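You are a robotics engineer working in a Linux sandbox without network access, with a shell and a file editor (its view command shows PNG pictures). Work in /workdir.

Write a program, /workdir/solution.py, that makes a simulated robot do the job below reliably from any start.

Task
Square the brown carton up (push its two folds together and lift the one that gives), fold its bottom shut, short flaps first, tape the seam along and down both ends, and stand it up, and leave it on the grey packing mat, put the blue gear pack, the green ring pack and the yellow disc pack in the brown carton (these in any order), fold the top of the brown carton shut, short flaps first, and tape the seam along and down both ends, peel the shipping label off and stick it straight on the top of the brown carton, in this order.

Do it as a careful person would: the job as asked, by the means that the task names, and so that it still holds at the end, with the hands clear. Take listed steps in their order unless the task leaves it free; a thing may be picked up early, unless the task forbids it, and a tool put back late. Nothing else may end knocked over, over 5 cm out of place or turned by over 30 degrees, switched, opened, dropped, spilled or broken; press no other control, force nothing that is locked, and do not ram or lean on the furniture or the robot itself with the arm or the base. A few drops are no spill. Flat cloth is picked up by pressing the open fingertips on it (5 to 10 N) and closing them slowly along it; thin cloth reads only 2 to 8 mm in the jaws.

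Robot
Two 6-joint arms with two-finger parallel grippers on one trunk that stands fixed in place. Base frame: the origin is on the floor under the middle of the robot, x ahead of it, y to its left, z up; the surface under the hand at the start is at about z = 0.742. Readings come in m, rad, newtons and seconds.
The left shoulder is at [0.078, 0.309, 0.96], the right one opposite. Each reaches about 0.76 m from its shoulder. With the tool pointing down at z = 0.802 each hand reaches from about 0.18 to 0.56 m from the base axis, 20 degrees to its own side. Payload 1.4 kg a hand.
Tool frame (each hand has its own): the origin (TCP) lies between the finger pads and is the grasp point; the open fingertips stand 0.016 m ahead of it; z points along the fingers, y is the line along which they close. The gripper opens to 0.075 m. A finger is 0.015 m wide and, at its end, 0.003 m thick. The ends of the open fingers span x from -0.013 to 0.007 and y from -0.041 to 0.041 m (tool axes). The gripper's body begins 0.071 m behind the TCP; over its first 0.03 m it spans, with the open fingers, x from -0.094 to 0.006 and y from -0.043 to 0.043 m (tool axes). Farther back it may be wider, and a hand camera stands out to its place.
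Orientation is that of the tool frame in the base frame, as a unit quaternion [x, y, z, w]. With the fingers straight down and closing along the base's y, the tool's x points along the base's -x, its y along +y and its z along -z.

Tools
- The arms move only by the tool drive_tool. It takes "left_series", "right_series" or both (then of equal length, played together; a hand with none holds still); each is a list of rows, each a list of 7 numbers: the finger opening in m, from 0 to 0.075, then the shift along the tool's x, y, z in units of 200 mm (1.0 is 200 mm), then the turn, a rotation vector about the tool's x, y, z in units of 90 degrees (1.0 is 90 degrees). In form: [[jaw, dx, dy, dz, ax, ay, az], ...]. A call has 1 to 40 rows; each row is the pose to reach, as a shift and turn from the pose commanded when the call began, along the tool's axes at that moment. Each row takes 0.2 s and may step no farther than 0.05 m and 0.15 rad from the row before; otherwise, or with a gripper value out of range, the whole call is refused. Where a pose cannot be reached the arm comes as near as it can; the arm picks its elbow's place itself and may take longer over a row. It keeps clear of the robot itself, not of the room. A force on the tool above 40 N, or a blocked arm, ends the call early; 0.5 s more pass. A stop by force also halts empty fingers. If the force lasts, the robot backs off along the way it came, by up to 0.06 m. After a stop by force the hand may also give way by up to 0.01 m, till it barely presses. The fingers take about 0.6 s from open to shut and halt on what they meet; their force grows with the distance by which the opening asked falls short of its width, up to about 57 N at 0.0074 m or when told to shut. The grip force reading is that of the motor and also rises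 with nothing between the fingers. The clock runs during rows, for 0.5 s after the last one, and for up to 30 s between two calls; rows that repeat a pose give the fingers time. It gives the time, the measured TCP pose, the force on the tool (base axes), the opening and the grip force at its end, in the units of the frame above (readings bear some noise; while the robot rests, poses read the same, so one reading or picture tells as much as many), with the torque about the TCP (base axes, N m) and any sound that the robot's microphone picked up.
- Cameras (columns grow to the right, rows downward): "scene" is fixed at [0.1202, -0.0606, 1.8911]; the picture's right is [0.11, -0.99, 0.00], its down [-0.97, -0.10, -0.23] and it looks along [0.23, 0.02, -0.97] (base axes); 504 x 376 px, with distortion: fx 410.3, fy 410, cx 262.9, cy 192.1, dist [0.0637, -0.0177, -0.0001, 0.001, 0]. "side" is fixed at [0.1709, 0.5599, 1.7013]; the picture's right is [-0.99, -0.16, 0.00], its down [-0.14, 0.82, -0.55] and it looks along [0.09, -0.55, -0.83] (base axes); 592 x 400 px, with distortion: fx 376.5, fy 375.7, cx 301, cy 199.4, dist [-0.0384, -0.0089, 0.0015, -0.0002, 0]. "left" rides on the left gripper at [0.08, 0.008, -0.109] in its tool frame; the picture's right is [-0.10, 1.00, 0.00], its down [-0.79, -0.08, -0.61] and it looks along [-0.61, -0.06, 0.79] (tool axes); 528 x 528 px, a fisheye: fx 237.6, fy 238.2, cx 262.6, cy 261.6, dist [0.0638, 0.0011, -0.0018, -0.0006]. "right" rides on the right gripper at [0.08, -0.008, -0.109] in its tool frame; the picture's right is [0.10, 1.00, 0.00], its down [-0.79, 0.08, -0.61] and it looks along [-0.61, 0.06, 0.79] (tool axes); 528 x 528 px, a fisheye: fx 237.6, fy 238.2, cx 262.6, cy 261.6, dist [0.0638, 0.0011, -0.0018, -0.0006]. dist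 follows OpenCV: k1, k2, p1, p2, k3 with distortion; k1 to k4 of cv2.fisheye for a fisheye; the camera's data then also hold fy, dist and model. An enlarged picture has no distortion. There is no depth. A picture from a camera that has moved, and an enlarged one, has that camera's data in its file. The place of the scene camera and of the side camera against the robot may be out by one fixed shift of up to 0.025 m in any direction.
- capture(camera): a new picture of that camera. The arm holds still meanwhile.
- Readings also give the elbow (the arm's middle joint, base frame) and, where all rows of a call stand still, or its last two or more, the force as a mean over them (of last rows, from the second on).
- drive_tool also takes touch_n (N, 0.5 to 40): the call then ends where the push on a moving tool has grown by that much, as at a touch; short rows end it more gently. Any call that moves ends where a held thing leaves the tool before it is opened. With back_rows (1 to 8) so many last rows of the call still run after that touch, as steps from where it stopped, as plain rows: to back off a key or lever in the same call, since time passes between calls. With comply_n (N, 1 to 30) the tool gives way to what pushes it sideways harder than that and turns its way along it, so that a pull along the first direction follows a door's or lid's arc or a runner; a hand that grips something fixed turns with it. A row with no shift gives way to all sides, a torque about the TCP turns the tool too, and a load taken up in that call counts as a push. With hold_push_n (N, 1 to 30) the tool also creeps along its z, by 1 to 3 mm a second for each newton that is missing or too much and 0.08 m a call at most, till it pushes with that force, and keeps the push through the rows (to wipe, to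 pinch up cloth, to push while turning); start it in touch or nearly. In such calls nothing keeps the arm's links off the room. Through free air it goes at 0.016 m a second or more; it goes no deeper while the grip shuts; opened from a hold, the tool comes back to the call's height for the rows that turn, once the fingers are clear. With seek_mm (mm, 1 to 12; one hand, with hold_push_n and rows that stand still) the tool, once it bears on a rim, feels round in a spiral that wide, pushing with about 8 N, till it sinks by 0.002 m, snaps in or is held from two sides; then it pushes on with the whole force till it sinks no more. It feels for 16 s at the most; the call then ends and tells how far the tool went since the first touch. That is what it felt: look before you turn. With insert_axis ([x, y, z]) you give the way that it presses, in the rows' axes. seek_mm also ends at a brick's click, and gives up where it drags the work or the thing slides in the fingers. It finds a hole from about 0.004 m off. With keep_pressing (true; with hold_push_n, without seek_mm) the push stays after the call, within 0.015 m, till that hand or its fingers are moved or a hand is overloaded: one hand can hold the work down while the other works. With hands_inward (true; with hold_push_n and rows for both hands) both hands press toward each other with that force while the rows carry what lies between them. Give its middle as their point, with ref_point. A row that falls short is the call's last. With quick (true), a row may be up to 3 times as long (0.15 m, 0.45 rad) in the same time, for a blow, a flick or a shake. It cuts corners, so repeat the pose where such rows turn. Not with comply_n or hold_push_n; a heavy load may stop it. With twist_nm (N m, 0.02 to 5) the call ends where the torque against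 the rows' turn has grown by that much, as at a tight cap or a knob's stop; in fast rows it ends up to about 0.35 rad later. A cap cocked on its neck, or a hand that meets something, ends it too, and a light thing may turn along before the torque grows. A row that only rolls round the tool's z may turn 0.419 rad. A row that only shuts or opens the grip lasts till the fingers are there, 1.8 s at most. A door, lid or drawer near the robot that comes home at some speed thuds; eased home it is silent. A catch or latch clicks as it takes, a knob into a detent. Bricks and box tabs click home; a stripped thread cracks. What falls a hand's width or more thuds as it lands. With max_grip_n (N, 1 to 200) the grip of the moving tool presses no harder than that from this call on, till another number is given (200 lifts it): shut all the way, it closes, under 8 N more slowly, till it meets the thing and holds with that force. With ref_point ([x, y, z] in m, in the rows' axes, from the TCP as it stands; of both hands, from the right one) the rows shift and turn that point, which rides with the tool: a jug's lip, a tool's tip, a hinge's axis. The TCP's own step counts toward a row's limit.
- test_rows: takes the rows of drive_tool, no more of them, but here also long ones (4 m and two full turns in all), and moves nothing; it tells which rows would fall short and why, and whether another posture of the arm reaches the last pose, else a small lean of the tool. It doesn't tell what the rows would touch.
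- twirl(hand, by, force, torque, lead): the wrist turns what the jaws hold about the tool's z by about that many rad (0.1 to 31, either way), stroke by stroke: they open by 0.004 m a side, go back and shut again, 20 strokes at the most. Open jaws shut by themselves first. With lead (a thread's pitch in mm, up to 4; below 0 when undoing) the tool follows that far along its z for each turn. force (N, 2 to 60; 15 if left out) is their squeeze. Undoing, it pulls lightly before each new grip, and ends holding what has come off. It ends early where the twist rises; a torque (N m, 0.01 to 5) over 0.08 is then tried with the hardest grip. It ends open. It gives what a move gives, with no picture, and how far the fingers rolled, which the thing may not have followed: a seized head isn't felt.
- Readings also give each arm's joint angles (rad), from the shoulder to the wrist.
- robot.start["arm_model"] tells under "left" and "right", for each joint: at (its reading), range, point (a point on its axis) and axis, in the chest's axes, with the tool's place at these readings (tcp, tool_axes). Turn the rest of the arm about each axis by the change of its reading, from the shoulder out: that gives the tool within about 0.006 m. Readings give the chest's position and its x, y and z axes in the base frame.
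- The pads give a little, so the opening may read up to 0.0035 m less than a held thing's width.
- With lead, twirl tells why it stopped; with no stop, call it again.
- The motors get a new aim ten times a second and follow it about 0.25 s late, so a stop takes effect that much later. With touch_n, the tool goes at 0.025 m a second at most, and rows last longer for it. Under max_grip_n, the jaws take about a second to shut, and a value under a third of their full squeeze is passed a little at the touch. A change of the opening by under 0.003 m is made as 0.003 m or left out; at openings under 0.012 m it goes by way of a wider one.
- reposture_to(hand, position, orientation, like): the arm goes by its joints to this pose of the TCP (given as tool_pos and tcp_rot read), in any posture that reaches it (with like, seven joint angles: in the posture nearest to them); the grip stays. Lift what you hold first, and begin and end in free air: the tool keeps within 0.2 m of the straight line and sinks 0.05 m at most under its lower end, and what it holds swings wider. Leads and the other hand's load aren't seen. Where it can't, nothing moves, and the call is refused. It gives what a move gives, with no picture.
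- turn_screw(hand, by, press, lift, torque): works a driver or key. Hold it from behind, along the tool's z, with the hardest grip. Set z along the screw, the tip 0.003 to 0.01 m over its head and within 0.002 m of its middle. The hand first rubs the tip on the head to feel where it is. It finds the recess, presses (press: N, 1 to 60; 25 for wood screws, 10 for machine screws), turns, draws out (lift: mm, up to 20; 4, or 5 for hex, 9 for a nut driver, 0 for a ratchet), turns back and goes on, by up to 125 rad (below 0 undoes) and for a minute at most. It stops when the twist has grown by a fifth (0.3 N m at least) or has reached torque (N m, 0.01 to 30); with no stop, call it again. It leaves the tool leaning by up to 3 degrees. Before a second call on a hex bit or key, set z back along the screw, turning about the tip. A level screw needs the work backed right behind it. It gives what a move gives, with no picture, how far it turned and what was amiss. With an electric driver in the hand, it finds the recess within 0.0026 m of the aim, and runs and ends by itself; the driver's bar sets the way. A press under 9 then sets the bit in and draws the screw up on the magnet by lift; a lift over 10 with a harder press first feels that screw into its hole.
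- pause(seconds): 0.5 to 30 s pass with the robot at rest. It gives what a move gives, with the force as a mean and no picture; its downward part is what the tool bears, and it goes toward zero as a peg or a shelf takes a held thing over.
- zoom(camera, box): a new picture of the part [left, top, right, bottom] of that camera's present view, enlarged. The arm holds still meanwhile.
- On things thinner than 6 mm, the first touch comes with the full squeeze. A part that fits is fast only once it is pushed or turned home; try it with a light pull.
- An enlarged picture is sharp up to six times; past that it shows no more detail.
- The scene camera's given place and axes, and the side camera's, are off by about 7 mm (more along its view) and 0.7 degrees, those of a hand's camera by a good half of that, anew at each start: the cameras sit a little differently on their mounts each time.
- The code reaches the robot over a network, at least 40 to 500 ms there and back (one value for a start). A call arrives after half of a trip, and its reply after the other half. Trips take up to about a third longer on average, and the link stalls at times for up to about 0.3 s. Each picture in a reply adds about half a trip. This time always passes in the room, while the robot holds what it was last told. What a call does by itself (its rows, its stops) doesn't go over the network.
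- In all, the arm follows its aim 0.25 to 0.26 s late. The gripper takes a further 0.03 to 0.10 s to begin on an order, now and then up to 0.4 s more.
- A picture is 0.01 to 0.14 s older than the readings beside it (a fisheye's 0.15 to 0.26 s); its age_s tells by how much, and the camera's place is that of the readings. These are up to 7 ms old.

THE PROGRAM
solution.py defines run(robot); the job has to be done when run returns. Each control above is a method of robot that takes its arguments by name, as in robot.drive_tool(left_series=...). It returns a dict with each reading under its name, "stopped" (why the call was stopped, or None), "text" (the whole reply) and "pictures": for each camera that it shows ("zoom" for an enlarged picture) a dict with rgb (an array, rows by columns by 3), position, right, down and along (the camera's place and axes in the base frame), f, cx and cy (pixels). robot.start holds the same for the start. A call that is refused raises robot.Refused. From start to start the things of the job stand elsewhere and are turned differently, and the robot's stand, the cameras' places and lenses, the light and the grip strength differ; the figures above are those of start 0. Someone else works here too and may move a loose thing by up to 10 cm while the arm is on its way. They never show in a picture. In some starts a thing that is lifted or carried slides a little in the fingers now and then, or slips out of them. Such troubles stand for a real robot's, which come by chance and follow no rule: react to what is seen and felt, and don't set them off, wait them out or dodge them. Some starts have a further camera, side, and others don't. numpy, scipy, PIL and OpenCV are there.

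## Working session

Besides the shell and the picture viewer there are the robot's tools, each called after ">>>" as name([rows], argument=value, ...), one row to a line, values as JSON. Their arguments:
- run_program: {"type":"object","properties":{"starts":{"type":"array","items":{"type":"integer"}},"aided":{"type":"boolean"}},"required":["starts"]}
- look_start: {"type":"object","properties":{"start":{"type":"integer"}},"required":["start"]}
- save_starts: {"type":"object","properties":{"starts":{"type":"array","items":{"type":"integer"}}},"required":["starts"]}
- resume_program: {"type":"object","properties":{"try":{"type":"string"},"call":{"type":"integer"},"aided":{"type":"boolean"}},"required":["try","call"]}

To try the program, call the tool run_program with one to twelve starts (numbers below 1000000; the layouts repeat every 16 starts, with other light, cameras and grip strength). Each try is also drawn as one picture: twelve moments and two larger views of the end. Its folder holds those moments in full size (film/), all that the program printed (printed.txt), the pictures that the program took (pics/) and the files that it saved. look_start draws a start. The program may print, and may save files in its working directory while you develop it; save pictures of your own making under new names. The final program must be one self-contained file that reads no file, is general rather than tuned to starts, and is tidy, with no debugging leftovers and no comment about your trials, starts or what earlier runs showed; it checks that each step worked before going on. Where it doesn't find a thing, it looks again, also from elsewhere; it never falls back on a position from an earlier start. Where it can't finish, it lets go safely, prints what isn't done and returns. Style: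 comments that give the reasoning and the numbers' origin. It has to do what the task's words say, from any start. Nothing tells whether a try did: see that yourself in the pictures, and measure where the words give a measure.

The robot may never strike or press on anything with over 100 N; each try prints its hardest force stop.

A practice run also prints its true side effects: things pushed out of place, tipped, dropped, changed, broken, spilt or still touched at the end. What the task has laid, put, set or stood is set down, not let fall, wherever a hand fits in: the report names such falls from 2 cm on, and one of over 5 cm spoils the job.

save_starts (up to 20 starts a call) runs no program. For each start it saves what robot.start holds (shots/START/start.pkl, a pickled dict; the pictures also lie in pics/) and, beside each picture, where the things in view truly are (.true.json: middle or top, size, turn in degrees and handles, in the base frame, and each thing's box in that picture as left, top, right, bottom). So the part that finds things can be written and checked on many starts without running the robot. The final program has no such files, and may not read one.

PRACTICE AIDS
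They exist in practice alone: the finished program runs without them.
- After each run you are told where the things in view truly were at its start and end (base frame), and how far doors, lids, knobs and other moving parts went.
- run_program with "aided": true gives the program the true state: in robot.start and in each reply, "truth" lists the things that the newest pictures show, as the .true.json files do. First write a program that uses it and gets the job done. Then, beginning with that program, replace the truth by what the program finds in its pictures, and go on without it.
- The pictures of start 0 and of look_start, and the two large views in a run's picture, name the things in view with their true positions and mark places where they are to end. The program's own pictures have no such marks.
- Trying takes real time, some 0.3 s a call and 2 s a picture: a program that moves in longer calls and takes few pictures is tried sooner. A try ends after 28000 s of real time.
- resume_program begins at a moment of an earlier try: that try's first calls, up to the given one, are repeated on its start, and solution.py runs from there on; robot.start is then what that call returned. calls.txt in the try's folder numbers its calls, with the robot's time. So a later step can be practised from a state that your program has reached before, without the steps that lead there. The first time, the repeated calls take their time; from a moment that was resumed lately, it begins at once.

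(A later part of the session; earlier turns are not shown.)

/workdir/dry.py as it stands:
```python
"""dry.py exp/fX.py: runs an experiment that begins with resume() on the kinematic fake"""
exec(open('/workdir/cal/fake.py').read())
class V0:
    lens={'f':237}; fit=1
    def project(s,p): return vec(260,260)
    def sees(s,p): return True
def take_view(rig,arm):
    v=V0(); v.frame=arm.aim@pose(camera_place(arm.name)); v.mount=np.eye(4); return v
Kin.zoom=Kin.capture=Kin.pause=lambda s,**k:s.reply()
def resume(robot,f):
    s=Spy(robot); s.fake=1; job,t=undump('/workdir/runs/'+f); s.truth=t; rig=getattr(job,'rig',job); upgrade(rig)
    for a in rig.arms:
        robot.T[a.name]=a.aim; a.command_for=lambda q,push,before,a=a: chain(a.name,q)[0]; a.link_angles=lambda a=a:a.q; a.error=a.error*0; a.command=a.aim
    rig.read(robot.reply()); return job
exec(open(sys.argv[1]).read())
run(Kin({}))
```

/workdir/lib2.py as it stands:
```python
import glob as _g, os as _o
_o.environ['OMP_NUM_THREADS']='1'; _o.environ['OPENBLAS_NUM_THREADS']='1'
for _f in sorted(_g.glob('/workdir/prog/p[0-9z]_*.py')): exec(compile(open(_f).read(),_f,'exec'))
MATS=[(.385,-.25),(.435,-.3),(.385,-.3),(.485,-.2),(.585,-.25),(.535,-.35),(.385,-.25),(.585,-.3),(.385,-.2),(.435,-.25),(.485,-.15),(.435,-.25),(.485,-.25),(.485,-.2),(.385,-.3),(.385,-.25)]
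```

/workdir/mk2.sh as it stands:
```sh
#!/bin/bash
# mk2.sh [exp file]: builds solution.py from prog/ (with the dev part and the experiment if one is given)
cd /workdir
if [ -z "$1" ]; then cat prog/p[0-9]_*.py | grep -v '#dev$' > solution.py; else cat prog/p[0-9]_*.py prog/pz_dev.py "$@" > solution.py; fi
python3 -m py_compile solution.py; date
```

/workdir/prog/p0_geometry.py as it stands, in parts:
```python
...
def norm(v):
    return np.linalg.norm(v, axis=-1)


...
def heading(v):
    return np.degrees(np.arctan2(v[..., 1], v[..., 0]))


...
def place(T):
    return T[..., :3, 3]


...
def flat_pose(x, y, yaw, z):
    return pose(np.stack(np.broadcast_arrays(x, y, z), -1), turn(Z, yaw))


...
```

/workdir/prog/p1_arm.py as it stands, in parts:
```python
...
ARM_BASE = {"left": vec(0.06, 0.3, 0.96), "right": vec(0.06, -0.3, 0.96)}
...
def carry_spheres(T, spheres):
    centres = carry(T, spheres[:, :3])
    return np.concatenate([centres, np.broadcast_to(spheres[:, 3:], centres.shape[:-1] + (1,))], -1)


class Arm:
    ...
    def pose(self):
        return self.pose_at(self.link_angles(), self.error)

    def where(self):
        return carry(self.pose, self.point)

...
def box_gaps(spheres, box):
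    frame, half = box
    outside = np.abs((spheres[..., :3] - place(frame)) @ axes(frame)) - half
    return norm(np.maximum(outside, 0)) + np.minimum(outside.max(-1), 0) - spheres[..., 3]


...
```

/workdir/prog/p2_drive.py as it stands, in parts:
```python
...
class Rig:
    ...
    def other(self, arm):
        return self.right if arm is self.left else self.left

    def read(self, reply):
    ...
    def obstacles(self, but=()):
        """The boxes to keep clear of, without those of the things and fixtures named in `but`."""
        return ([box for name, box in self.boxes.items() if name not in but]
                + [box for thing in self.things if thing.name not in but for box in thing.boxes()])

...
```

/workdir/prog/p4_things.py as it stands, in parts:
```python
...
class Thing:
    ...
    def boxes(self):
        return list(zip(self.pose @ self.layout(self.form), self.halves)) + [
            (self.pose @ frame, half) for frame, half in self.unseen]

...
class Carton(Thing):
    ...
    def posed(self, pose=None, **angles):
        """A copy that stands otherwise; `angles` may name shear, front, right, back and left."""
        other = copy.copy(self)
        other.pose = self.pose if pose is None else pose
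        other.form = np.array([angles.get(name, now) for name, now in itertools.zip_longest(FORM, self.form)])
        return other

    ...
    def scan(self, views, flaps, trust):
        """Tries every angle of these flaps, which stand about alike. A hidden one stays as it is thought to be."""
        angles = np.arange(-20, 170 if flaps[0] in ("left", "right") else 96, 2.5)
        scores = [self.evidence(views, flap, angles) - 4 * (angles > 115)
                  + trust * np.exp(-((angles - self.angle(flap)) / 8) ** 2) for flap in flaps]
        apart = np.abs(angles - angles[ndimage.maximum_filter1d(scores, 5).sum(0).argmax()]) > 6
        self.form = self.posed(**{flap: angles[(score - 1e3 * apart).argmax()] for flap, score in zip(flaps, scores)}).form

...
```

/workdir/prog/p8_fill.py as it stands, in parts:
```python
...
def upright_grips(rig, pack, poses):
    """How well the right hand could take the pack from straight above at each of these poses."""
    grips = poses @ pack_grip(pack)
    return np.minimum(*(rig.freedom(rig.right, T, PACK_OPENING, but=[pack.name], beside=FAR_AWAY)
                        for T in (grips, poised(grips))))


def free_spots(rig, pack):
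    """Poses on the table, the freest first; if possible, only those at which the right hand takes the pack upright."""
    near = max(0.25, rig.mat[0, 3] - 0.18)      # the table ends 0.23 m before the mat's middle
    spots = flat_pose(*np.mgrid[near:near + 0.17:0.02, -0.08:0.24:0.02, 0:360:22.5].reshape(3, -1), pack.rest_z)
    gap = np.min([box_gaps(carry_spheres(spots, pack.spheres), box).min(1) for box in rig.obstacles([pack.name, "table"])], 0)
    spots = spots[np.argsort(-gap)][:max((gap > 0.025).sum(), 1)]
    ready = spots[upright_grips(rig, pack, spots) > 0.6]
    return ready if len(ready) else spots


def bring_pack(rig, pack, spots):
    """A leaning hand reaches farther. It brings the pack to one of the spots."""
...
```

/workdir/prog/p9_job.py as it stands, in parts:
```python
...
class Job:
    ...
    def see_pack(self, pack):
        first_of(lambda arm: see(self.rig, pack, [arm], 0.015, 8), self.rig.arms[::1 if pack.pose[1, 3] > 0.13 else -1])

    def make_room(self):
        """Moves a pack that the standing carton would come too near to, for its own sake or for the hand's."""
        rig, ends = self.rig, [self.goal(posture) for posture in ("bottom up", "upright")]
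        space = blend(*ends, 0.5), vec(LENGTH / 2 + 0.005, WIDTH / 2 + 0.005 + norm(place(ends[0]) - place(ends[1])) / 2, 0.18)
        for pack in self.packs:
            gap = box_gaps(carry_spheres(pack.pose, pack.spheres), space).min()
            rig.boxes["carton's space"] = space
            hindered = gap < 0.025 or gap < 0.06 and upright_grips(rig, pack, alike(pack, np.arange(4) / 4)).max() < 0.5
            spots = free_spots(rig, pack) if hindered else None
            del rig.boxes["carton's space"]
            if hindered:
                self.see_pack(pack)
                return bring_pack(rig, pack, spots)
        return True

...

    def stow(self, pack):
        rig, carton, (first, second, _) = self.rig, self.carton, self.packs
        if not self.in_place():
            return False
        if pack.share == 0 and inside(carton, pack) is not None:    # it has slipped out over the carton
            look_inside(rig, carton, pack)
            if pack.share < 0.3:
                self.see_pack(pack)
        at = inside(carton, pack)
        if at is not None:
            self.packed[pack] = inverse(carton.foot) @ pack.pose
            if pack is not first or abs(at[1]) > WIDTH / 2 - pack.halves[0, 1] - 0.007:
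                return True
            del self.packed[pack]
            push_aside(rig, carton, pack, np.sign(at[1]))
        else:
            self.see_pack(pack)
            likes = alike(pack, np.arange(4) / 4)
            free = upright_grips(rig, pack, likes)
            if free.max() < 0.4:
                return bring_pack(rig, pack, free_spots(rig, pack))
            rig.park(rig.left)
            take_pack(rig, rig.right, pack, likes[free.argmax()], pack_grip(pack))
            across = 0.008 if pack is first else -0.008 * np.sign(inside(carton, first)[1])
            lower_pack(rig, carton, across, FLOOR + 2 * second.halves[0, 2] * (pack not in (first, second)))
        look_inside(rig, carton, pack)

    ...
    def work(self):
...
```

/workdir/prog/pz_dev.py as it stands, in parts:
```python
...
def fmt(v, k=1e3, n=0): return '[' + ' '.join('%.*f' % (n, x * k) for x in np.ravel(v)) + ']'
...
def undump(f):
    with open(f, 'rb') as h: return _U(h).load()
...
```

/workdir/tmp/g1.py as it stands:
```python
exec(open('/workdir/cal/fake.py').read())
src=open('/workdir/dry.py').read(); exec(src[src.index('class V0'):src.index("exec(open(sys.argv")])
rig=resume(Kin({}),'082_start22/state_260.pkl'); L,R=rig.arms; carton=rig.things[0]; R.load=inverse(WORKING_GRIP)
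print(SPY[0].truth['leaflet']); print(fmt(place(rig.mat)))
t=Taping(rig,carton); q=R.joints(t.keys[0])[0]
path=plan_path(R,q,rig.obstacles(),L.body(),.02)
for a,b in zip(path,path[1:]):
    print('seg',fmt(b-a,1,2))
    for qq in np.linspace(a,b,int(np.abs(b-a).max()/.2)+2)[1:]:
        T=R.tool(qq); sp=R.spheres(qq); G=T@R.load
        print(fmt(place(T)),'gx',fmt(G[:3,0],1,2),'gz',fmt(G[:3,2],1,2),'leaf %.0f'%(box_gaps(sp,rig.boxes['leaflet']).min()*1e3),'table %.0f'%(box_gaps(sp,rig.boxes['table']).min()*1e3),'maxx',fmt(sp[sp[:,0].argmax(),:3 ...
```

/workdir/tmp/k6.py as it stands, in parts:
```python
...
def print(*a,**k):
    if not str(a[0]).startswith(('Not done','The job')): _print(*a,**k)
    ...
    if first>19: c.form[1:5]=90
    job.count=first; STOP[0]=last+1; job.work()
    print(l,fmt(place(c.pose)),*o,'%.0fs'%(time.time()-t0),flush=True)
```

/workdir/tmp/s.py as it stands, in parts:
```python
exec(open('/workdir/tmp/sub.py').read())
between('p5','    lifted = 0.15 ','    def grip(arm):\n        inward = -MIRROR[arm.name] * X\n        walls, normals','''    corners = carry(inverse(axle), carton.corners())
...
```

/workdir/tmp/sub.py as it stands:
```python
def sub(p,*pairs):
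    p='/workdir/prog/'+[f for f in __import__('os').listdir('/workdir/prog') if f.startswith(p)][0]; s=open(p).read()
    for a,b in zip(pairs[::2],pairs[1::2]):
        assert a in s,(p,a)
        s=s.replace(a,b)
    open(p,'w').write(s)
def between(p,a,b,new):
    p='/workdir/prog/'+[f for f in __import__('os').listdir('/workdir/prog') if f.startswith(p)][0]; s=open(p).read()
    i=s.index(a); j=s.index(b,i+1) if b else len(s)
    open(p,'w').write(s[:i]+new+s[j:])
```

```bash
cd /workdir; cat > tmp/k9.py <<'EOF'
src=open('/workdir/tmp/k6.py').read().replace("job.count=first; STOP[0]=last+1; job.work()","""
    job.count=first; STOP[0]=12; job.work()
    print([ (t.name,fmt(place(t.pose)),'%.0f'%heading(t.pose[:3,0])) for t in rig.things])
    pack=g; near = max(0.25, rig.mat[0, 3] - 0.18)
    spots = flat_pose(*np.mgrid[near:near + 0.17:0.02, -0.08:0.24:0.02, 0:360:22.5].reshape(3, -1), pack.rest_z)
    gap = np.min([box_gaps(carry_spheres(spots, pack.spheres), box).min(1) for box in rig.obstacles([pack.name, "table"])], 0)
    u=upright_grips(rig,pack,spots); sh=(9,16,16)
    print(np.round(np.where(gap>.025,u,-1).reshape(sh).max(2),1)); print(np.round(gap.reshape(sh).max(2)*1e3))
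""")
exec(src)
EOF
timeout 500 python3 tmp/k9.py 0 11 14 7 2>&1 | cut -c1-350 | head -40
```

```text
[('carton', '[510 -210 794]', '-86'), ('gun', '[569 -641 769]', '10'), ('feeder', '[807 20 777]', '-85'), ('blue pack', '[556 147 754]', '41'), ('green pack', '[411 105 755]', '-96'), ('yellow pack', '[405 -0 754]', '23')]
[[-1.  -1.  -1.  -1.  -1.  -1.  -1.  -1.  -1.   0.1 -0.3 -0.8 -1.6 -2.1 -2.6 -3.4]
 [-1.  -1.  -1.  -1.  -1.  -1.  -1.  -1.  -1.  -0.5 -0.8 -1.3 -1.8 -2.5 -3.1 -4. ]
 [-1.  -1.  -1.  -1.  -1.  -1.  -1.  -1.  -0.4 -1.  -1.  -1.  -1.  -1.  -3.7 -4.2]
 [-1.  -1.  -1.  -1.  -1.  -1.  -1.  -0.6 -1.  -1.  -1.  -1.  -1.  -1.  -1.  -4.8]
 [-1.  -1.  -1.  -1.  -1.  -0.3 -0.6 -1.  -1.  -1.  -1.  -1.  -1.  -1.  -1.  -5.4]
 [-1.  -1.  -1.  -0.6 -0.2 -0.3 -1.  -1.  -1.  -1.  -1.  -1.  -1.  -1.  -1.  -1. ]
 [-1.  -1.  -1.  -0.4 -0.6 -1.1 -1.  -1.  -1.  -1.  -1.  -1.  -1.  -1.  -1.  -1. ]
 [-1.  -1.  -1.  -0.8 -1.4 -1.9 -1.  -1.  -1.  -1.  -1.  -1.  -1.  -1.  -1.  -1. ]
 [-1.  -1.  -1.  -1.  -2.  -2.2 -1.  -1.  -1.  -1.  -1.  -1.  -1.  -1.  -1.  -1. ]]
[[  6.   2. -16. -35. -41. -35. -16.   2.  21.  40.  52.  61.  75.  82.  90. 104.]
 [ -1.  10.  -8. -27. -35. -27. -18.   0.  20.  39.  43.  53.  56.  64.  76.  89.]
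 [ -7.  10.  -1. -18. -16.  -8.  -1.  10.  26.  39.  34.  33.  38.  47.  61.  75.]
 [-10.  10.  10.   0.   2.  10.  18.  25.  37.  24.  15.  13.  20.  33.  47.  61.]
 [-12.   8.  16.  20.  21.  29.  36.  37.  22.   9.  -3.  -7.   4.  19.  33.  48.]
 [-15.   5.  24.  28.  40.  42.  38.  22.   8.  -6. -18. -24.  -9.   5.  20.  35.]
 [-17.   2.  22.  39.  47.  49.  32.  13.  -6. -20. -33. -37. -23.  -8.   7.  22.]
 [-20.  -0.  20.  39.  57.  51.  31.  12.  -8. -24. -39. -41. -37. -21.  -6.   9.]
 [-20.   0.  20.  40.  60.  56.  37.  20.   3. -12. -27. -41. -41. -33. -18.  -1.]]
7 [510 -210 794] 1:[1.00] 12:[1.00 1.00 0.72] 2s
```

```bash
cd /workdir; python3 - <<'EOF'
exec(open('/workdir/tmp/sub.py').read())
sub('p8','''    """Poses on the table, the freest first; if possible, only those at which the right hand takes the pack upright."""''','''    """Poses on the table, the freest first: all of them, and those at which the right hand takes the pack upright."""''')
sub('p8','''    ready = spots[upright_grips(rig, pack, spots) > 0.6]
    return ready if len(ready) else spots
''','''    return spots, spots[upright_grips(rig, pack, spots) > 0.6]
''')
sub('p9','''            spots = free_spots(rig, pack) if hindered else None
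            del rig.boxes["carton's space"]
            if hindered:
                self.see_pack(pack)
                return bring_pack(rig, pack, spots)
''','''            spots, handy = free_spots(rig, pack) if hindered else (None, None)
            del rig.boxes["carton's space"]
            if hindered:
                self.see_pack(pack)
                return bring_pack(rig, pack, handy if len(handy) else spots)
''')
sub('p9','''                return bring_pack(rig, pack, free_spots(rig, pack))
''','''                return self.fetch(pack)
''')
sub('p9','''    def stow(self, pack):
''','''    def fetch(self, pack):
        """Brings a pack to where the right hand can take it upright. If there's no room, the nearest other one gives way."""
        spots = free_spots(self.rig, pack)[1]
        if not len(spots):
            pack = min((other for other in self.packs if other is not pack and other not in self.packed),
                       key=lambda other: norm(place(other.pose) - ARM_BASE["right"]))
            self.see_pack(pack)
            spots = free_spots(self.rig, pack)[0]
            spots = spots[norm(place(spots) - place(pack.pose)) > 0.12]
        bring_pack(self.rig, pack, spots)

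    def stow(self, pack):
''')
EOF
timeout 500 python3 tmp/k6.py 1 11 14 7 4 5 2>&1 | cut -c1-350 | head -40; cat cal/replay.py | head -60
```

```text
   plan r push the green pack aside 0.23 [1 -3 7 9] 4:T4#67=4 6:T6#77=6
7 [510 -210 794] 1:[1.00] 12:[1.00 1.00 0.72] 13:[1.00 1.00 0.40 0.40 0.87 0.23 0.88] 14:[1.00 0.32 0.32 1.00] 15:[1.00 0.51 0.51 1.00] 14s
   plan r push the green pack aside 0.25 [1 -4 7 8] 4:T6#77=5 6:T6#77=6
4 [510 -165 794] 1:[1.00] 12:[1.00 1.00 0.50] 13:[0.41 0.41 1.00 0.25 1.00] 14:[1.00 0.36 0.35 0.96] 15:[1.00 0.52 0.51 1.00] 12s
   plan l bring the blue pack -3.65 [1 60 1 1 1] 2:reach
   plan r push the green pack aside 0.21 [-293 -3 6 2] 4:T6#77=4 6:T6#77=5
5 [460 -260 794] 1:[-3.65 0.95] 12:[1.00 0.80 1.00] 13:[0.41 0.40 1.00 0.21 1.00] 14:[0.31 0.32 1.00] 15:[1.00 0.51 0.51 1.00] 15s
exec(open('/workdir/lib2.py').read())
import sys,time
class Fake:
    class Refused(Exception): pass
    def __init__(s): s.start=dict(left_tool_pos=[.27,.45,.97],right_tool_pos=[.22,-.52,.97],**{h+k:v for h in('left','right') for k,v in(('_tcp_rot',[0,1,0,0]),('_finger_gap',.075),('_ft_force',[0,0,0]))}); s.r0=dict(s.start)
    def set(s,e):
        h=e['h']; s.r=dict(s.r0,pictures={h:e['pic']}); s.r[h+'_tool_pos']=place(e['T']); s.r[h+'_tcp_rot']=Rotation.from_matrix(axes(e['T'])).as_quat(); s.r[h+'_finger_gap']=e['gap']
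    def capture(s,camera): return s.r
def overlay(v,pts=(),sc=.6):
    o=np.ascontiguousarray(v.lens['rgb'][...,::-1]).copy(); o[v.shown==0]=o[v.shown==0]//2+np.uint8([60,0,60])
    for P,c in pts:
        for p in v.project(P): cv2.circle(o,(int(round(p[0])),int(round(p[1]))),1,c,-1)
    return cv2.resize(o,None,fx=sc,fy=sc,interpolation=cv2.INTER_AREA)
def sheet(ims,cols,f='/workdir/tmp/a.png'):
    ims=ims+[0*ims[0]]*(-len(ims)%cols); cv2.imwrite(f,np.vstack([np.hstack(ims[i:i+cols]) for i in range(0,len(ims),cols)]))
def load_run(f):
    d=pickle.load(open(f,'rb')); vs=[unpack_view(v) for v in d['views']]
    W=d['mat']@pose(-vec(*d['truth']['grey packing mat']['top']))   # truth -> model world
    return vs,d['truth'],W,d['mat']
RUNS=sorted(glob.glob('/workdir/runs/06[01]_start*/views.pkl'))
def tpose(t,W,k='centre'): return W@pose(vec(*t[k]),turn(Z,t['yaw']))
def crop(v,c,size,pts=(),px=360):
    """pinhole-like enlargement round the point c"""
    d=unit(c-place(v.frame)); r=unit(np.cross(d,Z)+1e-6); dn=np.cross(d,r); g=(np.arange(px)/px-.5)*size
    P=c+g[None,:,None]*r+g[:,None,None]*dn; uv=v.project(P).astype(np.float32)
    o=cv2.remap(np.ascontiguousarray(v.lens['rgb'][...,::-1]),uv,None,cv2.INTER_CUBIC); m=v.sample(v.shown,uv)==0; o[m]=o[m]//2+np.uint8([40,0,40])
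    e=place(v.frame); D=norm(c-e)
    for Q,col in pts:
        if len(Q)==0: continue
        w=Q-e; w=w*(D/(w@d))[:,None]
        for a,b in zip((w@r/size+.5)*px,(w@dn/size+.5)*px):
            if abs(a)<5000 and abs(b)<5000: cv2.circle(o,(int(round(a)),int(round(b))),1,col,-1)
    return o
def best_views(vs,c,n): return sorted([v for v in vs if v.sees(c[None])[0]],key=lambda v:norm(place(v.frame)-c))[:n]
def outl(t,v):
    F=t.frames(np.r_[np.zeros(6),t.form]); part,local,*_=t.outline(v,F); return np.einsum("nij,nj->ni",axes(F)[part],local)+place(F)[part]
```

```bash
cd /workdir; cat > tmp/e9.py <<'EOF'
exec(open('/workdir/cal/replay.py').read())
SPY[0]=None
fs=sorted(glob.glob('/workdir/runs/104_start*/look_*.pkl')+glob.glob('/workdir/runs/102_start17/look_*.pkl'))
rng=np.random.default_rng(0); n=0
for f in rng.permutation(fs):
    d=undump(f); c=d['thing']
    if c.name!='carton' or not c.standing or len(d['views'])<2 or c.form[1]<20: continue
    vs=list(map(unpack_view,d['views'])); t=c.posed(front=10,back=10); t0=time.time()
    t.scan(vs,['front','back'],4); t1=time.time()
    for flap in ('left','right'): t.scan(vs,[flap],15)
    print(f.split('runs/')[1],fmt(c.form[1:5],1),fmt(t.form[1:5],1),'%.1f %.1f'%(t1-t0,time.time()-t1)); n+=1
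    if n>14: break
EOF
timeout 500 python3 tmp/e9.py
```

```text
104_start40/look_392.pkl [32 94 57 98] [38 92 48 98] 0.4 0.4
104_start40/look_328.pkl [34 168 91 73] [35 100 45 72] 0.4 0.5
104_start21/look_323.pkl [29 98 40 102] [30 98 40 102] 0.4 0.5
104_start43/look_291.pkl [38 93 41 161] [38 92 42 160] 0.4 0.5
102_start17/look_234.pkl [40 102 45 95] [40 102 45 95] 0.4 0.5
104_start25/look_316.pkl [38 99 42 169] [38 100 42 168] 0.4 0.5
104_start39/look_423.pkl [30 96 38 93] [30 98 38 92] 0.4 0.5
104_start34/look_473.pkl [86 98 88 99] [95 98 95 100] 0.4 0.5
104_start46/look_233.pkl [43 -1 43 99] [42 0 42 98] 0.4 0.5
104_start20/look_560.pkl [90 99 92 105] [95 98 95 105] 0.4 0.5
104_start46/look_562.pkl [90 12 87 97] [88 10 88 98] 0.4 0.5
104_start40/look_406.pkl [40 94 56 97] [42 95 45 98] 0.4 0.5
104_start21/look_527.pkl [50 98 91 100] [50 98 55 100] 0.4 0.5
104_start21/look_434.pkl [52 99 54 101] [50 100 55 102] 0.4 0.5
104_start39/look_436.pkl [29 96 39 94] [30 98 38 92] 0.4 0.5
```

```bash
cd /workdir; ./mk2.sh exp/g1.py
```

```text
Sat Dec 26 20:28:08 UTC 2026
```

>>> run_program(starts=[50,51,52,53,54,55,58,59,60,61,62,63], aided=true)

```text
start 50: the program ran to its end; ended at 848 s after 427 calls; force stops 0; side effects: none; picture: runs/105_start50/film.png
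truly, at the start (base frame, m): grey packing mat top [0.385, -0.3, 0.742], turned -90.0 degrees; blue gear pack middle [0.442, -0.063, 0.755], turned -12.0 degrees; brown carton inside top [0.406, -0.272, 0.82], turned -101.0 degrees; green ring pack middle [0.429, 0.231, 0.755], turned 88.0 degrees; yellow disc pack middle [0.406, 0.057, 0.754], turned 133.0 degrees; shipping label middle [0.552, -0.006, 0.815], turned -116.0 degrees; brown carton left bottom flap middle [0.373, -0.23, 0.75], turned to 0.0 degrees (shut 90.0, open 0.0); brown carton front bottom flap middle [0.363, -0.263, 0.744], turned to 0.0 degrees (shut 90.0, open 0.0); brown carton left wall middle [0.457, -0.246, 0.75], turned to 2.0 degrees (shut 90.0, open 0.0); brown carton back bottom flap middle [0.334, -0.41, 0.753], turned to 0.0 degrees (shut 90.0, open 0.0); brown carton back wall middle [0.421, -0.427, 0.753], turned to 178.0 degrees (shut 90.0, open 0.0); brown carton right bottom flap middle [0.331, -0.446, 0.746], turned to -0.0 degrees (shut 90.0, open 0.0); brown carton left top flap middle [0.54, -0.262, 0.75], turned to 0.0 degrees (shut 90.0, open 0.0); brown carton front top flap middle [0.537, -0.297, 0.744], turned to 0.0 degrees (shut 90.0, open 0.0); brown carton right wall middle [0.415, -0.462, 0.746], turned to 2.0 degrees (shut 90.0, open 0.0); brown carton back top flap middle [0.509, -0.444, 0.753], turned to 0.0 degrees (shut 90.0, open 0.0)
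truly, at the end (base frame, m): brown carton middle [0.359, -0.181, 0.868], turned -81.0 degrees; grey packing mat top [0.385, -0.3, 0.742], turned -90.0 degrees; blue gear pack middle [0.262, 0.123, 0.754], turned -90.0 degrees; brown carton inside top [0.435, -0.169, 0.913], turned -81.0 degrees; green ring pack middle [0.429, 0.231, 0.755], turned 88.0 degrees; yellow disc pack middle [0.406, 0.057, 0.754], turned 133.0 degrees; shipping label middle [0.552, -0.006, 0.815], turned -116.0 degrees; brown carton left bottom flap middle [0.423, -0.099, 0.914], turned to 91.9 degrees (shut 90.0, open 0.0); brown carton left wall middle [0.419, -0.061, 0.868], turned to 87.4 degrees (shut 90.0, open 0.0); brown carton front bottom flap middle [0.397, -0.175, 0.919], turned to 90.1 degrees (shut 90.0, open 0.0); brown carton left top flap middle [0.419, -0.064, 0.784], turned to 3.4 degrees (shut 90.0, open 0.0); brown carton front top flap middle [0.36, -0.181, 0.78], turned to 0.5 degrees (shut 90.0, open 0.0); brown carton back bottom flap middle [0.474, -0.169, 0.919], turned to 90.3 degrees (shut 90.0, open 0.0); brown carton right wall middle [0.453, -0.282, 0.868], turned to 87.4 degrees (shut 90.0, open 0.0); brown carton right bottom flap middle [0.449, -0.245, 0.914], turned to 91.7 degrees (shut 90.0, open 0.0); brown carton right top flap middle [0.453, -0.283, 0.784], turned to 0.0 degrees (shut 90.0, open 0.0)
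truly, parts that move: brown carton left bottom flap turns from 90 (shut) to 0 (open) degrees: 0 at the start, 0 to 172 on the way, 91.9 at the end; brown carton front bottom flap turns from 90 (shut) to 0 (open) degrees: 0 at the start, -4.9 to 90.1 on the way, 90.1 at the end; brown carton left wall turns from 90 (shut) to 0 (open) degrees: 2 at the start, 2 to 91.2 on the way, 87.4 at the end; brown carton back bottom flap turns from 90 (shut) to 0 (open) degrees: 0 at the start, -23.6 to 90.4 on the way, 90.3 at the end; brown carton back wall turns from 90 (shut) to 0 (open) degrees: 178 at the start, 45 to 178 on the way, 92.6 at the end; brown carton right bottom flap turns from 90 (shut) to 0 (open) degrees: -0 at the start, -3.5 to 172 on the way, 91.7 at the end; brown carton left top flap turns from 90 (shut) to 0 (open) degrees: 0 at the start, 0 to 3.7 on the way, 3.4 at the end; brown carton front top flap turns from 90 (shut) to 0 (open) degrees: 0 at the start, -0.4 to 2.2 on the way, 0.5 at the end
302 'tape the bottom': a move was cut short (out of reach).
309 'tape the bottom': a move was cut short (stopped in row 8 (right hand): the held thing left the tool; the commanded pose is now 
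334 'tape the bottom': the right hand has no room to move the gun.
358 'tape the bottom': the gun is not to be seen.
381 'tape the bottom': the gun is not to be seen.
404 'tape the bottom': the gun is not to be seen.
427 'tape the bottom': the gun is not to be seen.
427 END troubles
427 END real 1273 cpu 73

start 51: the program ran to its end; ended at 1814 s after 803 calls; force stops 0; side effects: none; picture: runs/105_start51/film.png
truly, at the start (base frame, m): grey packing mat top [0.485, -0.2, 0.742], turned -90.0 degrees; blue gear pack middle [0.498, 0.085, 0.754], turned -175.0 degrees; brown carton inside top [0.432, -0.099, 0.82], turned -76.0 degrees; green ring pack middle [0.328, 0.078, 0.755], turned 153.0 degrees; yellow disc pack middle [0.386, 0.29, 0.754], turned -104.0 degrees; shipping label middle [0.665, 0.059, 0.815], turned -75.0 degrees; brown carton front bottom flap middle [0.389, -0.109, 0.744], turned to 0.0 degrees (shut 90.0, open 0.0); brown carton back bottom flap middle [0.425, -0.255, 0.753], turned to 0.0 degrees (shut 90.0, open 0.0); brown carton left bottom flap middle [0.385, -0.074, 0.75], turned to 0.0 degrees (shut 90.0, open 0.0); brown carton right bottom flap middle [0.437, -0.288, 0.746], turned to -0.0 degrees (shut 90.0, open 0.0); brown carton back wall middle [0.511, -0.234, 0.753], turned to 178.0 degrees (shut 90.0, open 0.0); brown carton left wall middle [0.467, -0.054, 0.75], turned to 2.0 degrees (shut 90.0, open 0.0); brown carton right wall middle [0.519, -0.268, 0.746], turned to 2.0 degrees (shut 90.0, open 0.0); brown carton front top flap middle [0.562, -0.067, 0.744], turned to 0.0 degrees (shut 90.0, open 0.0); brown carton left top flap middle [0.55, -0.034, 0.75], turned to 0.0 degrees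 (shut 90.0, open 0.0); brown carton back top flap middle [0.597, -0.213, 0.753], turned to 0.0 degrees (shut 90.0, open 0.0)
truly, at the end (base frame, m): brown carton middle [0.505, -0.153, 0.794], turned -87.0 degrees; grey packing mat top [0.485, -0.2, 0.742], turned -90.0 degrees; blue gear pack middle [0.423, -0.159, 0.763], turned -87.0 degrees; brown carton inside top [0.428, -0.158, 0.75], turned -87.0 degrees; green ring pack middle [0.479, -0.159, 0.764], turned -87.0 degrees; yellow disc pack middle [0.417, -0.155, 0.791], turned 93.0 degrees; shipping label middle [0.392, -0.166, 0.847], turned 179.0 degrees; brown carton right top flap middle [0.431, -0.235, 0.836], turned to 97.4 degrees (shut 90.0, open 0.0); brown carton right wall middle [0.435, -0.273, 0.794], turned to 87.5 degrees (shut 90.0, open 0.0); red tape gun middle [0.471, -0.542, 0.769], turned 10.0 degrees; brown carton back top flap middle [0.39, -0.166, 0.845], turned to 90.4 degrees (shut 90.0, open 0.0); brown carton back wall middle [0.352, -0.169, 0.794], turned to 92.5 degrees (shut 90.0, open 0.0); brown carton right bottom flap middle [0.431, -0.235, 0.747], turned to 89.7 degrees (shut 90.0, open 0.0); brown carton front top flap middle [0.467, -0.156, 0.845], turned to 90.4 degrees (shut 90.0, open 0.0); brown carton back bottom flap middle [0.39, -0.166, 0.744], turned to 90.0 degrees (shut 90.0, open 0.0)
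truly, parts that move: brown carton front bottom flap turns from 90 (shut) to 0 (open) degrees: 0 at the start, -4.8 to 90.5 on the way, 90 at the end; brown carton back bottom flap turns from 90 (shut) to 0 (open) degrees: 0 at the start, -19.3 to 90.5 on the way, 90 at the end; brown carton left bottom flap turns from 90 (shut) to 0 (open) degrees: 0 at the start, 0 to 172 on the way, 89.7 at the end; brown carton right bottom flap turns from 90 (shut) to 0 (open) degrees: -0 at the start, -0 to 172 on the way, 89.7 at the end; brown carton back wall turns from 90 (shut) to 0 (open) degrees: 178 at the start, 45 to 178 on the way, 92.5 at the end; brown carton left wall turns from 90 (shut) to 0 (open) degrees: 2 at the start, 2 to 135 on the way, 87.5 at the end; brown carton right wall turns from 90 (shut) to 0 (open) degrees: 2 at the start, 2 to 135 on the way, 87.5 at the end; brown carton front top flap turns from 90 (shut) to 0 (open) degrees: 0 at the start, -20.2 to 90.5 on the way, 90.4 at the end
428 'put the blue pack in': the blue pack is no longer where it was.
803 The job is done.
803 END real 2684 cpu 62

start 52: the program ran to its end; ended at 1720 s after 841 calls; force stops 0; side effects: none; picture: runs/105_start52/film.png
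truly, at the start (base frame, m): grey packing mat top [0.585, -0.25, 0.742], turned -90.0 degrees; blue gear pack middle [0.452, 0.23, 0.754], turned -51.0 degrees; brown carton inside top [0.528, -0.231, 0.82], turned -126.0 degrees; green ring pack middle [0.476, 0.001, 0.756], turned 156.0 degrees; yellow disc pack middle [0.484, 0.089, 0.754], turned 75.0 degrees; shipping label middle [0.686, 0.073, 0.815], turned -78.0 degrees; brown carton back bottom flap middle [0.405, -0.327, 0.753], turned to 0.0 degrees (shut 90.0, open 0.0); brown carton right bottom flap middle [0.387, -0.358, 0.746], turned to -0.0 degrees (shut 90.0, open 0.0); brown carton front bottom flap middle [0.492, -0.205, 0.744], turned to 0.0 degrees (shut 90.0, open 0.0); brown carton left bottom flap middle [0.516, -0.179, 0.75], turned to 0.0 degrees (shut 90.0, open 0.0); brown carton back wall middle [0.477, -0.379, 0.753], turned to 178.0 degrees (shut 90.0, open 0.0); brown carton right wall middle [0.456, -0.408, 0.746], turned to 2.0 degrees (shut 90.0, open 0.0); brown carton left wall middle [0.585, -0.229, 0.75], turned to 2.0 degrees (shut 90.0, open 0.0); brown carton back top flap middle [0.549, -0.431, 0.753], turned to 0.0 degrees (shut 90.0, open 0.0); brown carton right top flap middle [0.525, -0.457, 0.746], turned to -0.0 degrees (shut 90.0, open 0.0); brown carton front top flap middle [0.636, -0.309, 0.744], turned to 0.0 degrees (shut 90.0, open 0.0)
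truly, at the end (base frame, m): brown carton middle [0.585, -0.164, 0.794], turned -86.0 degrees; grey packing mat top [0.585, -0.25, 0.742], turned -90.0 degrees; blue gear pack middle [0.504, -0.169, 0.763], turned -86.0 degrees; brown carton inside top [0.508, -0.169, 0.75], turned -86.0 degrees; green ring pack middle [0.56, -0.172, 0.764], turned 94.0 degrees; yellow disc pack middle [0.502, -0.177, 0.791], turned -176.0 degrees; shipping label middle [0.473, -0.179, 0.847], turned -178.0 degrees; brown carton right top flap middle [0.512, -0.246, 0.837], turned to 96.4 degrees (shut 90.0, open 0.0); brown carton right wall middle [0.517, -0.284, 0.794], turned to 87.4 degrees (shut 90.0, open 0.0); brown carton back top flap middle [0.47, -0.179, 0.845], turned to 90.4 degrees (shut 90.0, open 0.0); brown carton back wall middle [0.432, -0.181, 0.794], turned to 92.6 degrees (shut 90.0, open 0.0); red tape gun middle [0.575, -0.594, 0.769], turned 10.0 degrees; brown carton right bottom flap middle [0.512, -0.246, 0.747], turned to 89.7 degrees (shut 90.0, open 0.0)
truly, parts that move: brown carton back bottom flap turns from 90 (shut) to 0 (open) degrees: 0 at the start, -18.7 to 90.5 on the way, 90 at the end; brown carton right bottom flap turns from 90 (shut) to 0 (open) degrees: -0 at the start, -0.3 to 172 on the way, 89.7 at the end; brown carton front bottom flap turns from 90 (shut) to 0 (open) degrees: 0 at the start, -5.2 to 90.5 on the way, 90 at the end; brown carton left bottom flap turns from 90 (shut) to 0 (open) degrees: 0 at the start, 0 to 172 on the way, 89.7 at the end; brown carton back wall turns from 90 (shut) to 0 (open) degrees: 178 at the start, 45 to 178 on the way, 92.6 at the end; brown carton right wall turns from 90 (shut) to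 0 (open) degrees: 2 at the start, 2 to 135 on the way, 87.4 at the end; brown carton left wall turns from 90 (shut) to 0 (open) degrees: 2 at the start, 2 to 92.6 on the way, 87.4 at the end; brown carton back top flap turns from 90 (shut) to 0 (open) degrees: 0 at the start, 0 to 90.5 on the way, 90.4 at the end
841 The job is done.
841 END real 2498 cpu 59

start 53: the program ran to its end; ended at 1615 s after 881 calls; force stops 0; side effects: none; picture: runs/105_start53/film.png
truly, at the start (base frame, m): brown carton middle [0.535, -0.275, 0.744], turned -90.0 degrees; grey packing mat top [0.535, -0.35, 0.742], turned -90.0 degrees; blue gear pack middle [0.576, -0.059, 0.754], turned 70.0 degrees; brown carton inside top [0.49, -0.275, 0.82], turned -90.0 degrees; green ring pack middle [0.374, -0.03, 0.755], turned 34.0 degrees; yellow disc pack middle [0.514, 0.106, 0.754], turned 22.0 degrees; shipping label middle [0.631, -0.04, 0.815], turned -90.0 degrees; brown carton front bottom flap middle [0.446, -0.275, 0.744], turned to 0.0 degrees (shut 90.0, open 0.0); brown carton left bottom flap middle [0.45, -0.24, 0.75], turned to 0.0 degrees (shut 90.0, open 0.0); brown carton back bottom flap middle [0.446, -0.425, 0.753], turned to 0.0 degrees (shut 90.0, open 0.0); brown carton left wall middle [0.535, -0.24, 0.75], turned to 2.0 degrees (shut 90.0, open 0.0); brown carton right bottom flap middle [0.45, -0.46, 0.746], turned to -0.0 degrees (shut 90.0, open 0.0); brown carton back wall middle [0.535, -0.425, 0.753], turned to 178.0 degrees (shut 90.0, open 0.0); brown carton right wall middle [0.535, -0.46, 0.746], turned to 2.0 degrees (shut 90.0, open 0.0); brown carton left top flap middle [0.62, -0.24, 0.75], turned to 0.0 degrees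 (shut 90.0, open 0.0); brown carton front top flap middle [0.624, -0.275, 0.744], turned to 0.0 degrees (shut 90.0, open 0.0)
truly, at the end (base frame, m): grey packing mat top [0.535, -0.35, 0.742], turned -90.0 degrees; blue gear pack middle [0.451, -0.264, 0.763], turned -84.0 degrees; brown carton inside top [0.455, -0.261, 0.75], turned -84.0 degrees; green ring pack middle [0.506, -0.255, 0.764], turned -84.0 degrees; shipping label middle [0.42, -0.269, 0.847], turned -174.0 degrees; brown carton right top flap middle [0.462, -0.337, 0.839], turned to 92.8 degrees (shut 90.0, open 0.0); brown carton back top flap middle [0.417, -0.271, 0.845], turned to 90.4 degrees (shut 90.0, open 0.0); brown carton right wall middle [0.467, -0.375, 0.794], turned to 87.4 degrees (shut 90.0, open 0.0); brown carton back wall middle [0.379, -0.276, 0.794], turned to 92.6 degrees (shut 90.0, open 0.0); brown carton front top flap middle [0.493, -0.257, 0.845], turned to 90.3 degrees (shut 90.0, open 0.0); brown carton right bottom flap middle [0.462, -0.337, 0.747], turned to 89.7 degrees (shut 90.0, open 0.0); brown carton back bottom flap middle [0.417, -0.271, 0.744], turned to 90.0 degrees (shut 90.0, open 0.0); brown carton left top flap middle [0.449, -0.191, 0.84], turned to 92.1 degrees (shut 90.0, open 0.0); brown carton front bottom flap middle [0.493, -0.257, 0.744], turned to 90.0 degrees (shut 90.0, open 0.0); brown carton left wall middle [0.443, -0.153, 0.794], turned to 87.4 degrees (shut 90.0, open 0.0); brown carton left bottom flap middle [0.449, -0.191, 0.747], turned to 89.7 degrees (shut 90.0, open 0.0)
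truly, parts that move: brown carton front bottom flap turns from 90 (shut) to 0 (open) degrees: 0 at the start, -5.5 to 90.5 on the way, 90 at the end; brown carton left bottom flap turns from 90 (shut) to 0 (open) degrees: 0 at the start, 0 to 172 on the way, 89.7 at the end; brown carton back bottom flap turns from 90 (shut) to 0 (open) degrees: 0 at the start, -18.5 to 90.4 on the way, 90 at the end; brown carton left wall turns from 90 (shut) to 0 (open) degrees: 2 at the start, 2 to 93.1 on the way, 87.4 at the end; brown carton right bottom flap turns from 90 (shut) to 0 (open) degrees: -0 at the start, -1.3 to 172 on the way, 89.7 at the end; brown carton back wall turns from 90 (shut) to 0 (open) degrees: 178 at the start, 45 to 178 on the way, 92.6 at the end; brown carton right wall turns from 90 (shut) to 0 (open) degrees: 2 at the start, 2 to 135 on the way, 87.4 at the end; brown carton left top flap turns from 90 (shut) to 0 (open) degrees: 0 at the start, 0 to 172 on the way, 92.1 at the end
195 'fold the right bottom flap': the carton is no longer where it was.
504 'put the blue pack in': the right hand has no room to put the blue pack in.
824 'stick the label on': the feeder is no longer where it was.
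881 The job is done.
881 END real 2395 cpu 77

start 54: the program ran to its end; ended at 1599 s after 872 calls; force stops 0; side effects: none; picture: runs/105_start54/film.png
truly, at the start (base frame, m): brown carton middle [0.386, -0.222, 0.744], turned -172.0 degrees; grey packing mat top [0.385, -0.25, 0.742], turned -90.0 degrees; blue gear pack middle [0.365, 0.194, 0.754], turned -23.0 degrees; brown carton inside top [0.38, -0.178, 0.82], turned -172.0 degrees; green ring pack middle [0.233, 0.035, 0.755], turned -68.0 degrees; yellow disc pack middle [0.452, 0.069, 0.754], turned 3.0 degrees; shipping label middle [0.55, 0.064, 0.815], turned -101.0 degrees; brown carton back wall middle [0.237, -0.242, 0.753], turned to 178.0 degrees (shut 90.0, open 0.0); brown carton left wall middle [0.42, -0.217, 0.75], turned to 2.0 degrees (shut 90.0, open 0.0); brown carton back bottom flap middle [0.225, -0.154, 0.753], turned to 0.0 degrees (shut 90.0, open 0.0); brown carton back top flap middle [0.249, -0.33, 0.753], turned to 0.0 degrees (shut 90.0, open 0.0); brown carton front bottom flap middle [0.374, -0.134, 0.744], turned to 0.0 degrees (shut 90.0, open 0.0); brown carton front top flap middle [0.397, -0.31, 0.744], turned to 0.0 degrees (shut 90.0, open 0.0); brown carton left bottom flap middle [0.409, -0.133, 0.75], turned to 0.0 degrees (shut 90.0, open 0.0); brown carton left top flap middle [0.432, -0.302, 0.75], turned to 0.0 degrees (shut 90.0, open 0.0); green test sieve middle [0.415, 0.845, 0.756], turned -93.0 degrees
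truly, at the end (base frame, m): brown carton middle [0.511, -0.159, 0.794], turned -84.0 degrees; grey packing mat top [0.385, -0.25, 0.742], turned -90.0 degrees; blue gear pack middle [0.426, -0.163, 0.763], turned 96.0 degrees; brown carton inside top [0.435, -0.167, 0.75], turned -84.0 degrees; green ring pack middle [0.483, -0.163, 0.764], turned 96.0 degrees; shipping label middle [0.47, -0.167, 0.847], turned -173.0 degrees; red tape gun middle [0.374, -0.597, 0.769], turned 11.0 degrees; brown carton right top flap middle [0.441, -0.243, 0.84], turned to 92.3 degrees (shut 90.0, open 0.0); brown carton right wall middle [0.447, -0.281, 0.794], turned to 87.5 degrees (shut 90.0, open 0.0); brown carton back top flap middle [0.397, -0.177, 0.845], turned to 90.1 degrees (shut 90.0, open 0.0); brown carton back wall middle [0.359, -0.181, 0.794], turned to 92.5 degrees (shut 90.0, open 0.0); brown carton front top flap middle [0.473, -0.163, 0.845], turned to 90.4 degrees (shut 90.0, open 0.0); brown carton back bottom flap middle [0.397, -0.177, 0.744], turned to 90.0 degrees (shut 90.0, open 0.0); brown carton left top flap middle [0.429, -0.096, 0.839], turned to 93.0 degrees (shut 90.0, open 0.0)
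truly, parts that move: brown carton back wall turns from 90 (shut) to 0 (open) degrees: 178 at the start, 45 to 178 on the way, 92.5 at the end; brown carton left wall turns from 90 (shut) to 0 (open) degrees: 2 at the start, 2 to 135 on the way, 87.5 at the end; brown carton back bottom flap turns from 90 (shut) to 0 (open) degrees: 0 at the start, -19.4 to 90.4 on the way, 90 at the end; brown carton back top flap turns from 90 (shut) to 0 (open) degrees: 0 at the start, -6.6 to 90.4 on the way, 90.1 at the end; brown carton front bottom flap turns from 90 (shut) to 0 (open) degrees: 0 at the start, -4.1 to 90.4 on the way, 90 at the end; brown carton front top flap turns from 90 (shut) to 0 (open) degrees: 0 at the start, -17.6 to 90.4 on the way, 90.4 at the end; brown carton left bottom flap turns from 90 (shut) to 0 (open) degrees: 0 at the start, 0 to 172 on the way, 89.7 at the end; brown carton left top flap turns from 90 (shut) to 0 (open) degrees: 0 at the start, -0.4 to 172 on the way, 93 at the end
311 'tape the bottom': a move was cut short (out of reach).
872 The job is done.
872 END real 2526 cpu 73

start 55: the program ran to its end; ended at 2014 s after 1117 calls; force stops 0; side effects: pk carton back top is still touched; pk carton front top is still touched; pk gun is still touched; pk gun does not stay where it was left; picture: runs/105_start55/film.png
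truly, at the start (base frame, m): brown carton middle [0.526, -0.276, 0.744], turned -77.0 degrees; grey packing mat top [0.585, -0.3, 0.742], turned -90.0 degrees; blue gear pack middle [0.556, 0.147, 0.754], turned 41.0 degrees; brown carton inside top [0.483, -0.286, 0.82], turned -77.0 degrees; green ring pack middle [0.411, 0.105, 0.755], turned -96.0 degrees; yellow disc pack middle [0.506, -0.044, 0.754], turned 150.0 degrees; shipping label middle [0.747, 0.015, 0.815], turned -85.0 degrees; brown carton left bottom flap middle [0.435, -0.261, 0.75], turned to 0.0 degrees (shut 90.0, open 0.0); brown carton front bottom flap middle [0.439, -0.296, 0.744], turned to 0.0 degrees (shut 90.0, open 0.0); brown carton left wall middle [0.518, -0.242, 0.75], turned to 2.0 degrees (shut 90.0, open 0.0); brown carton back bottom flap middle [0.473, -0.442, 0.753], turned to 0.0 degrees (shut 90.0, open 0.0); brown carton left top flap middle [0.601, -0.223, 0.75], turned to 0.0 degrees (shut 90.0, open 0.0); brown carton right bottom flap middle [0.485, -0.475, 0.746], turned to -0.0 degrees (shut 90.0, open 0.0); brown carton front top flap middle [0.613, -0.256, 0.744], turned to 0.0 degrees (shut 90.0, open 0.0); brown carton back wall middle [0.56, -0.422, 0.753], turned to 178.0 degrees (shut 90.0, open 0.0); brown carton right wall middle [0.567, -0.457, 0.746], turned to 2.0 degrees (shut 90.0, open 0.0)
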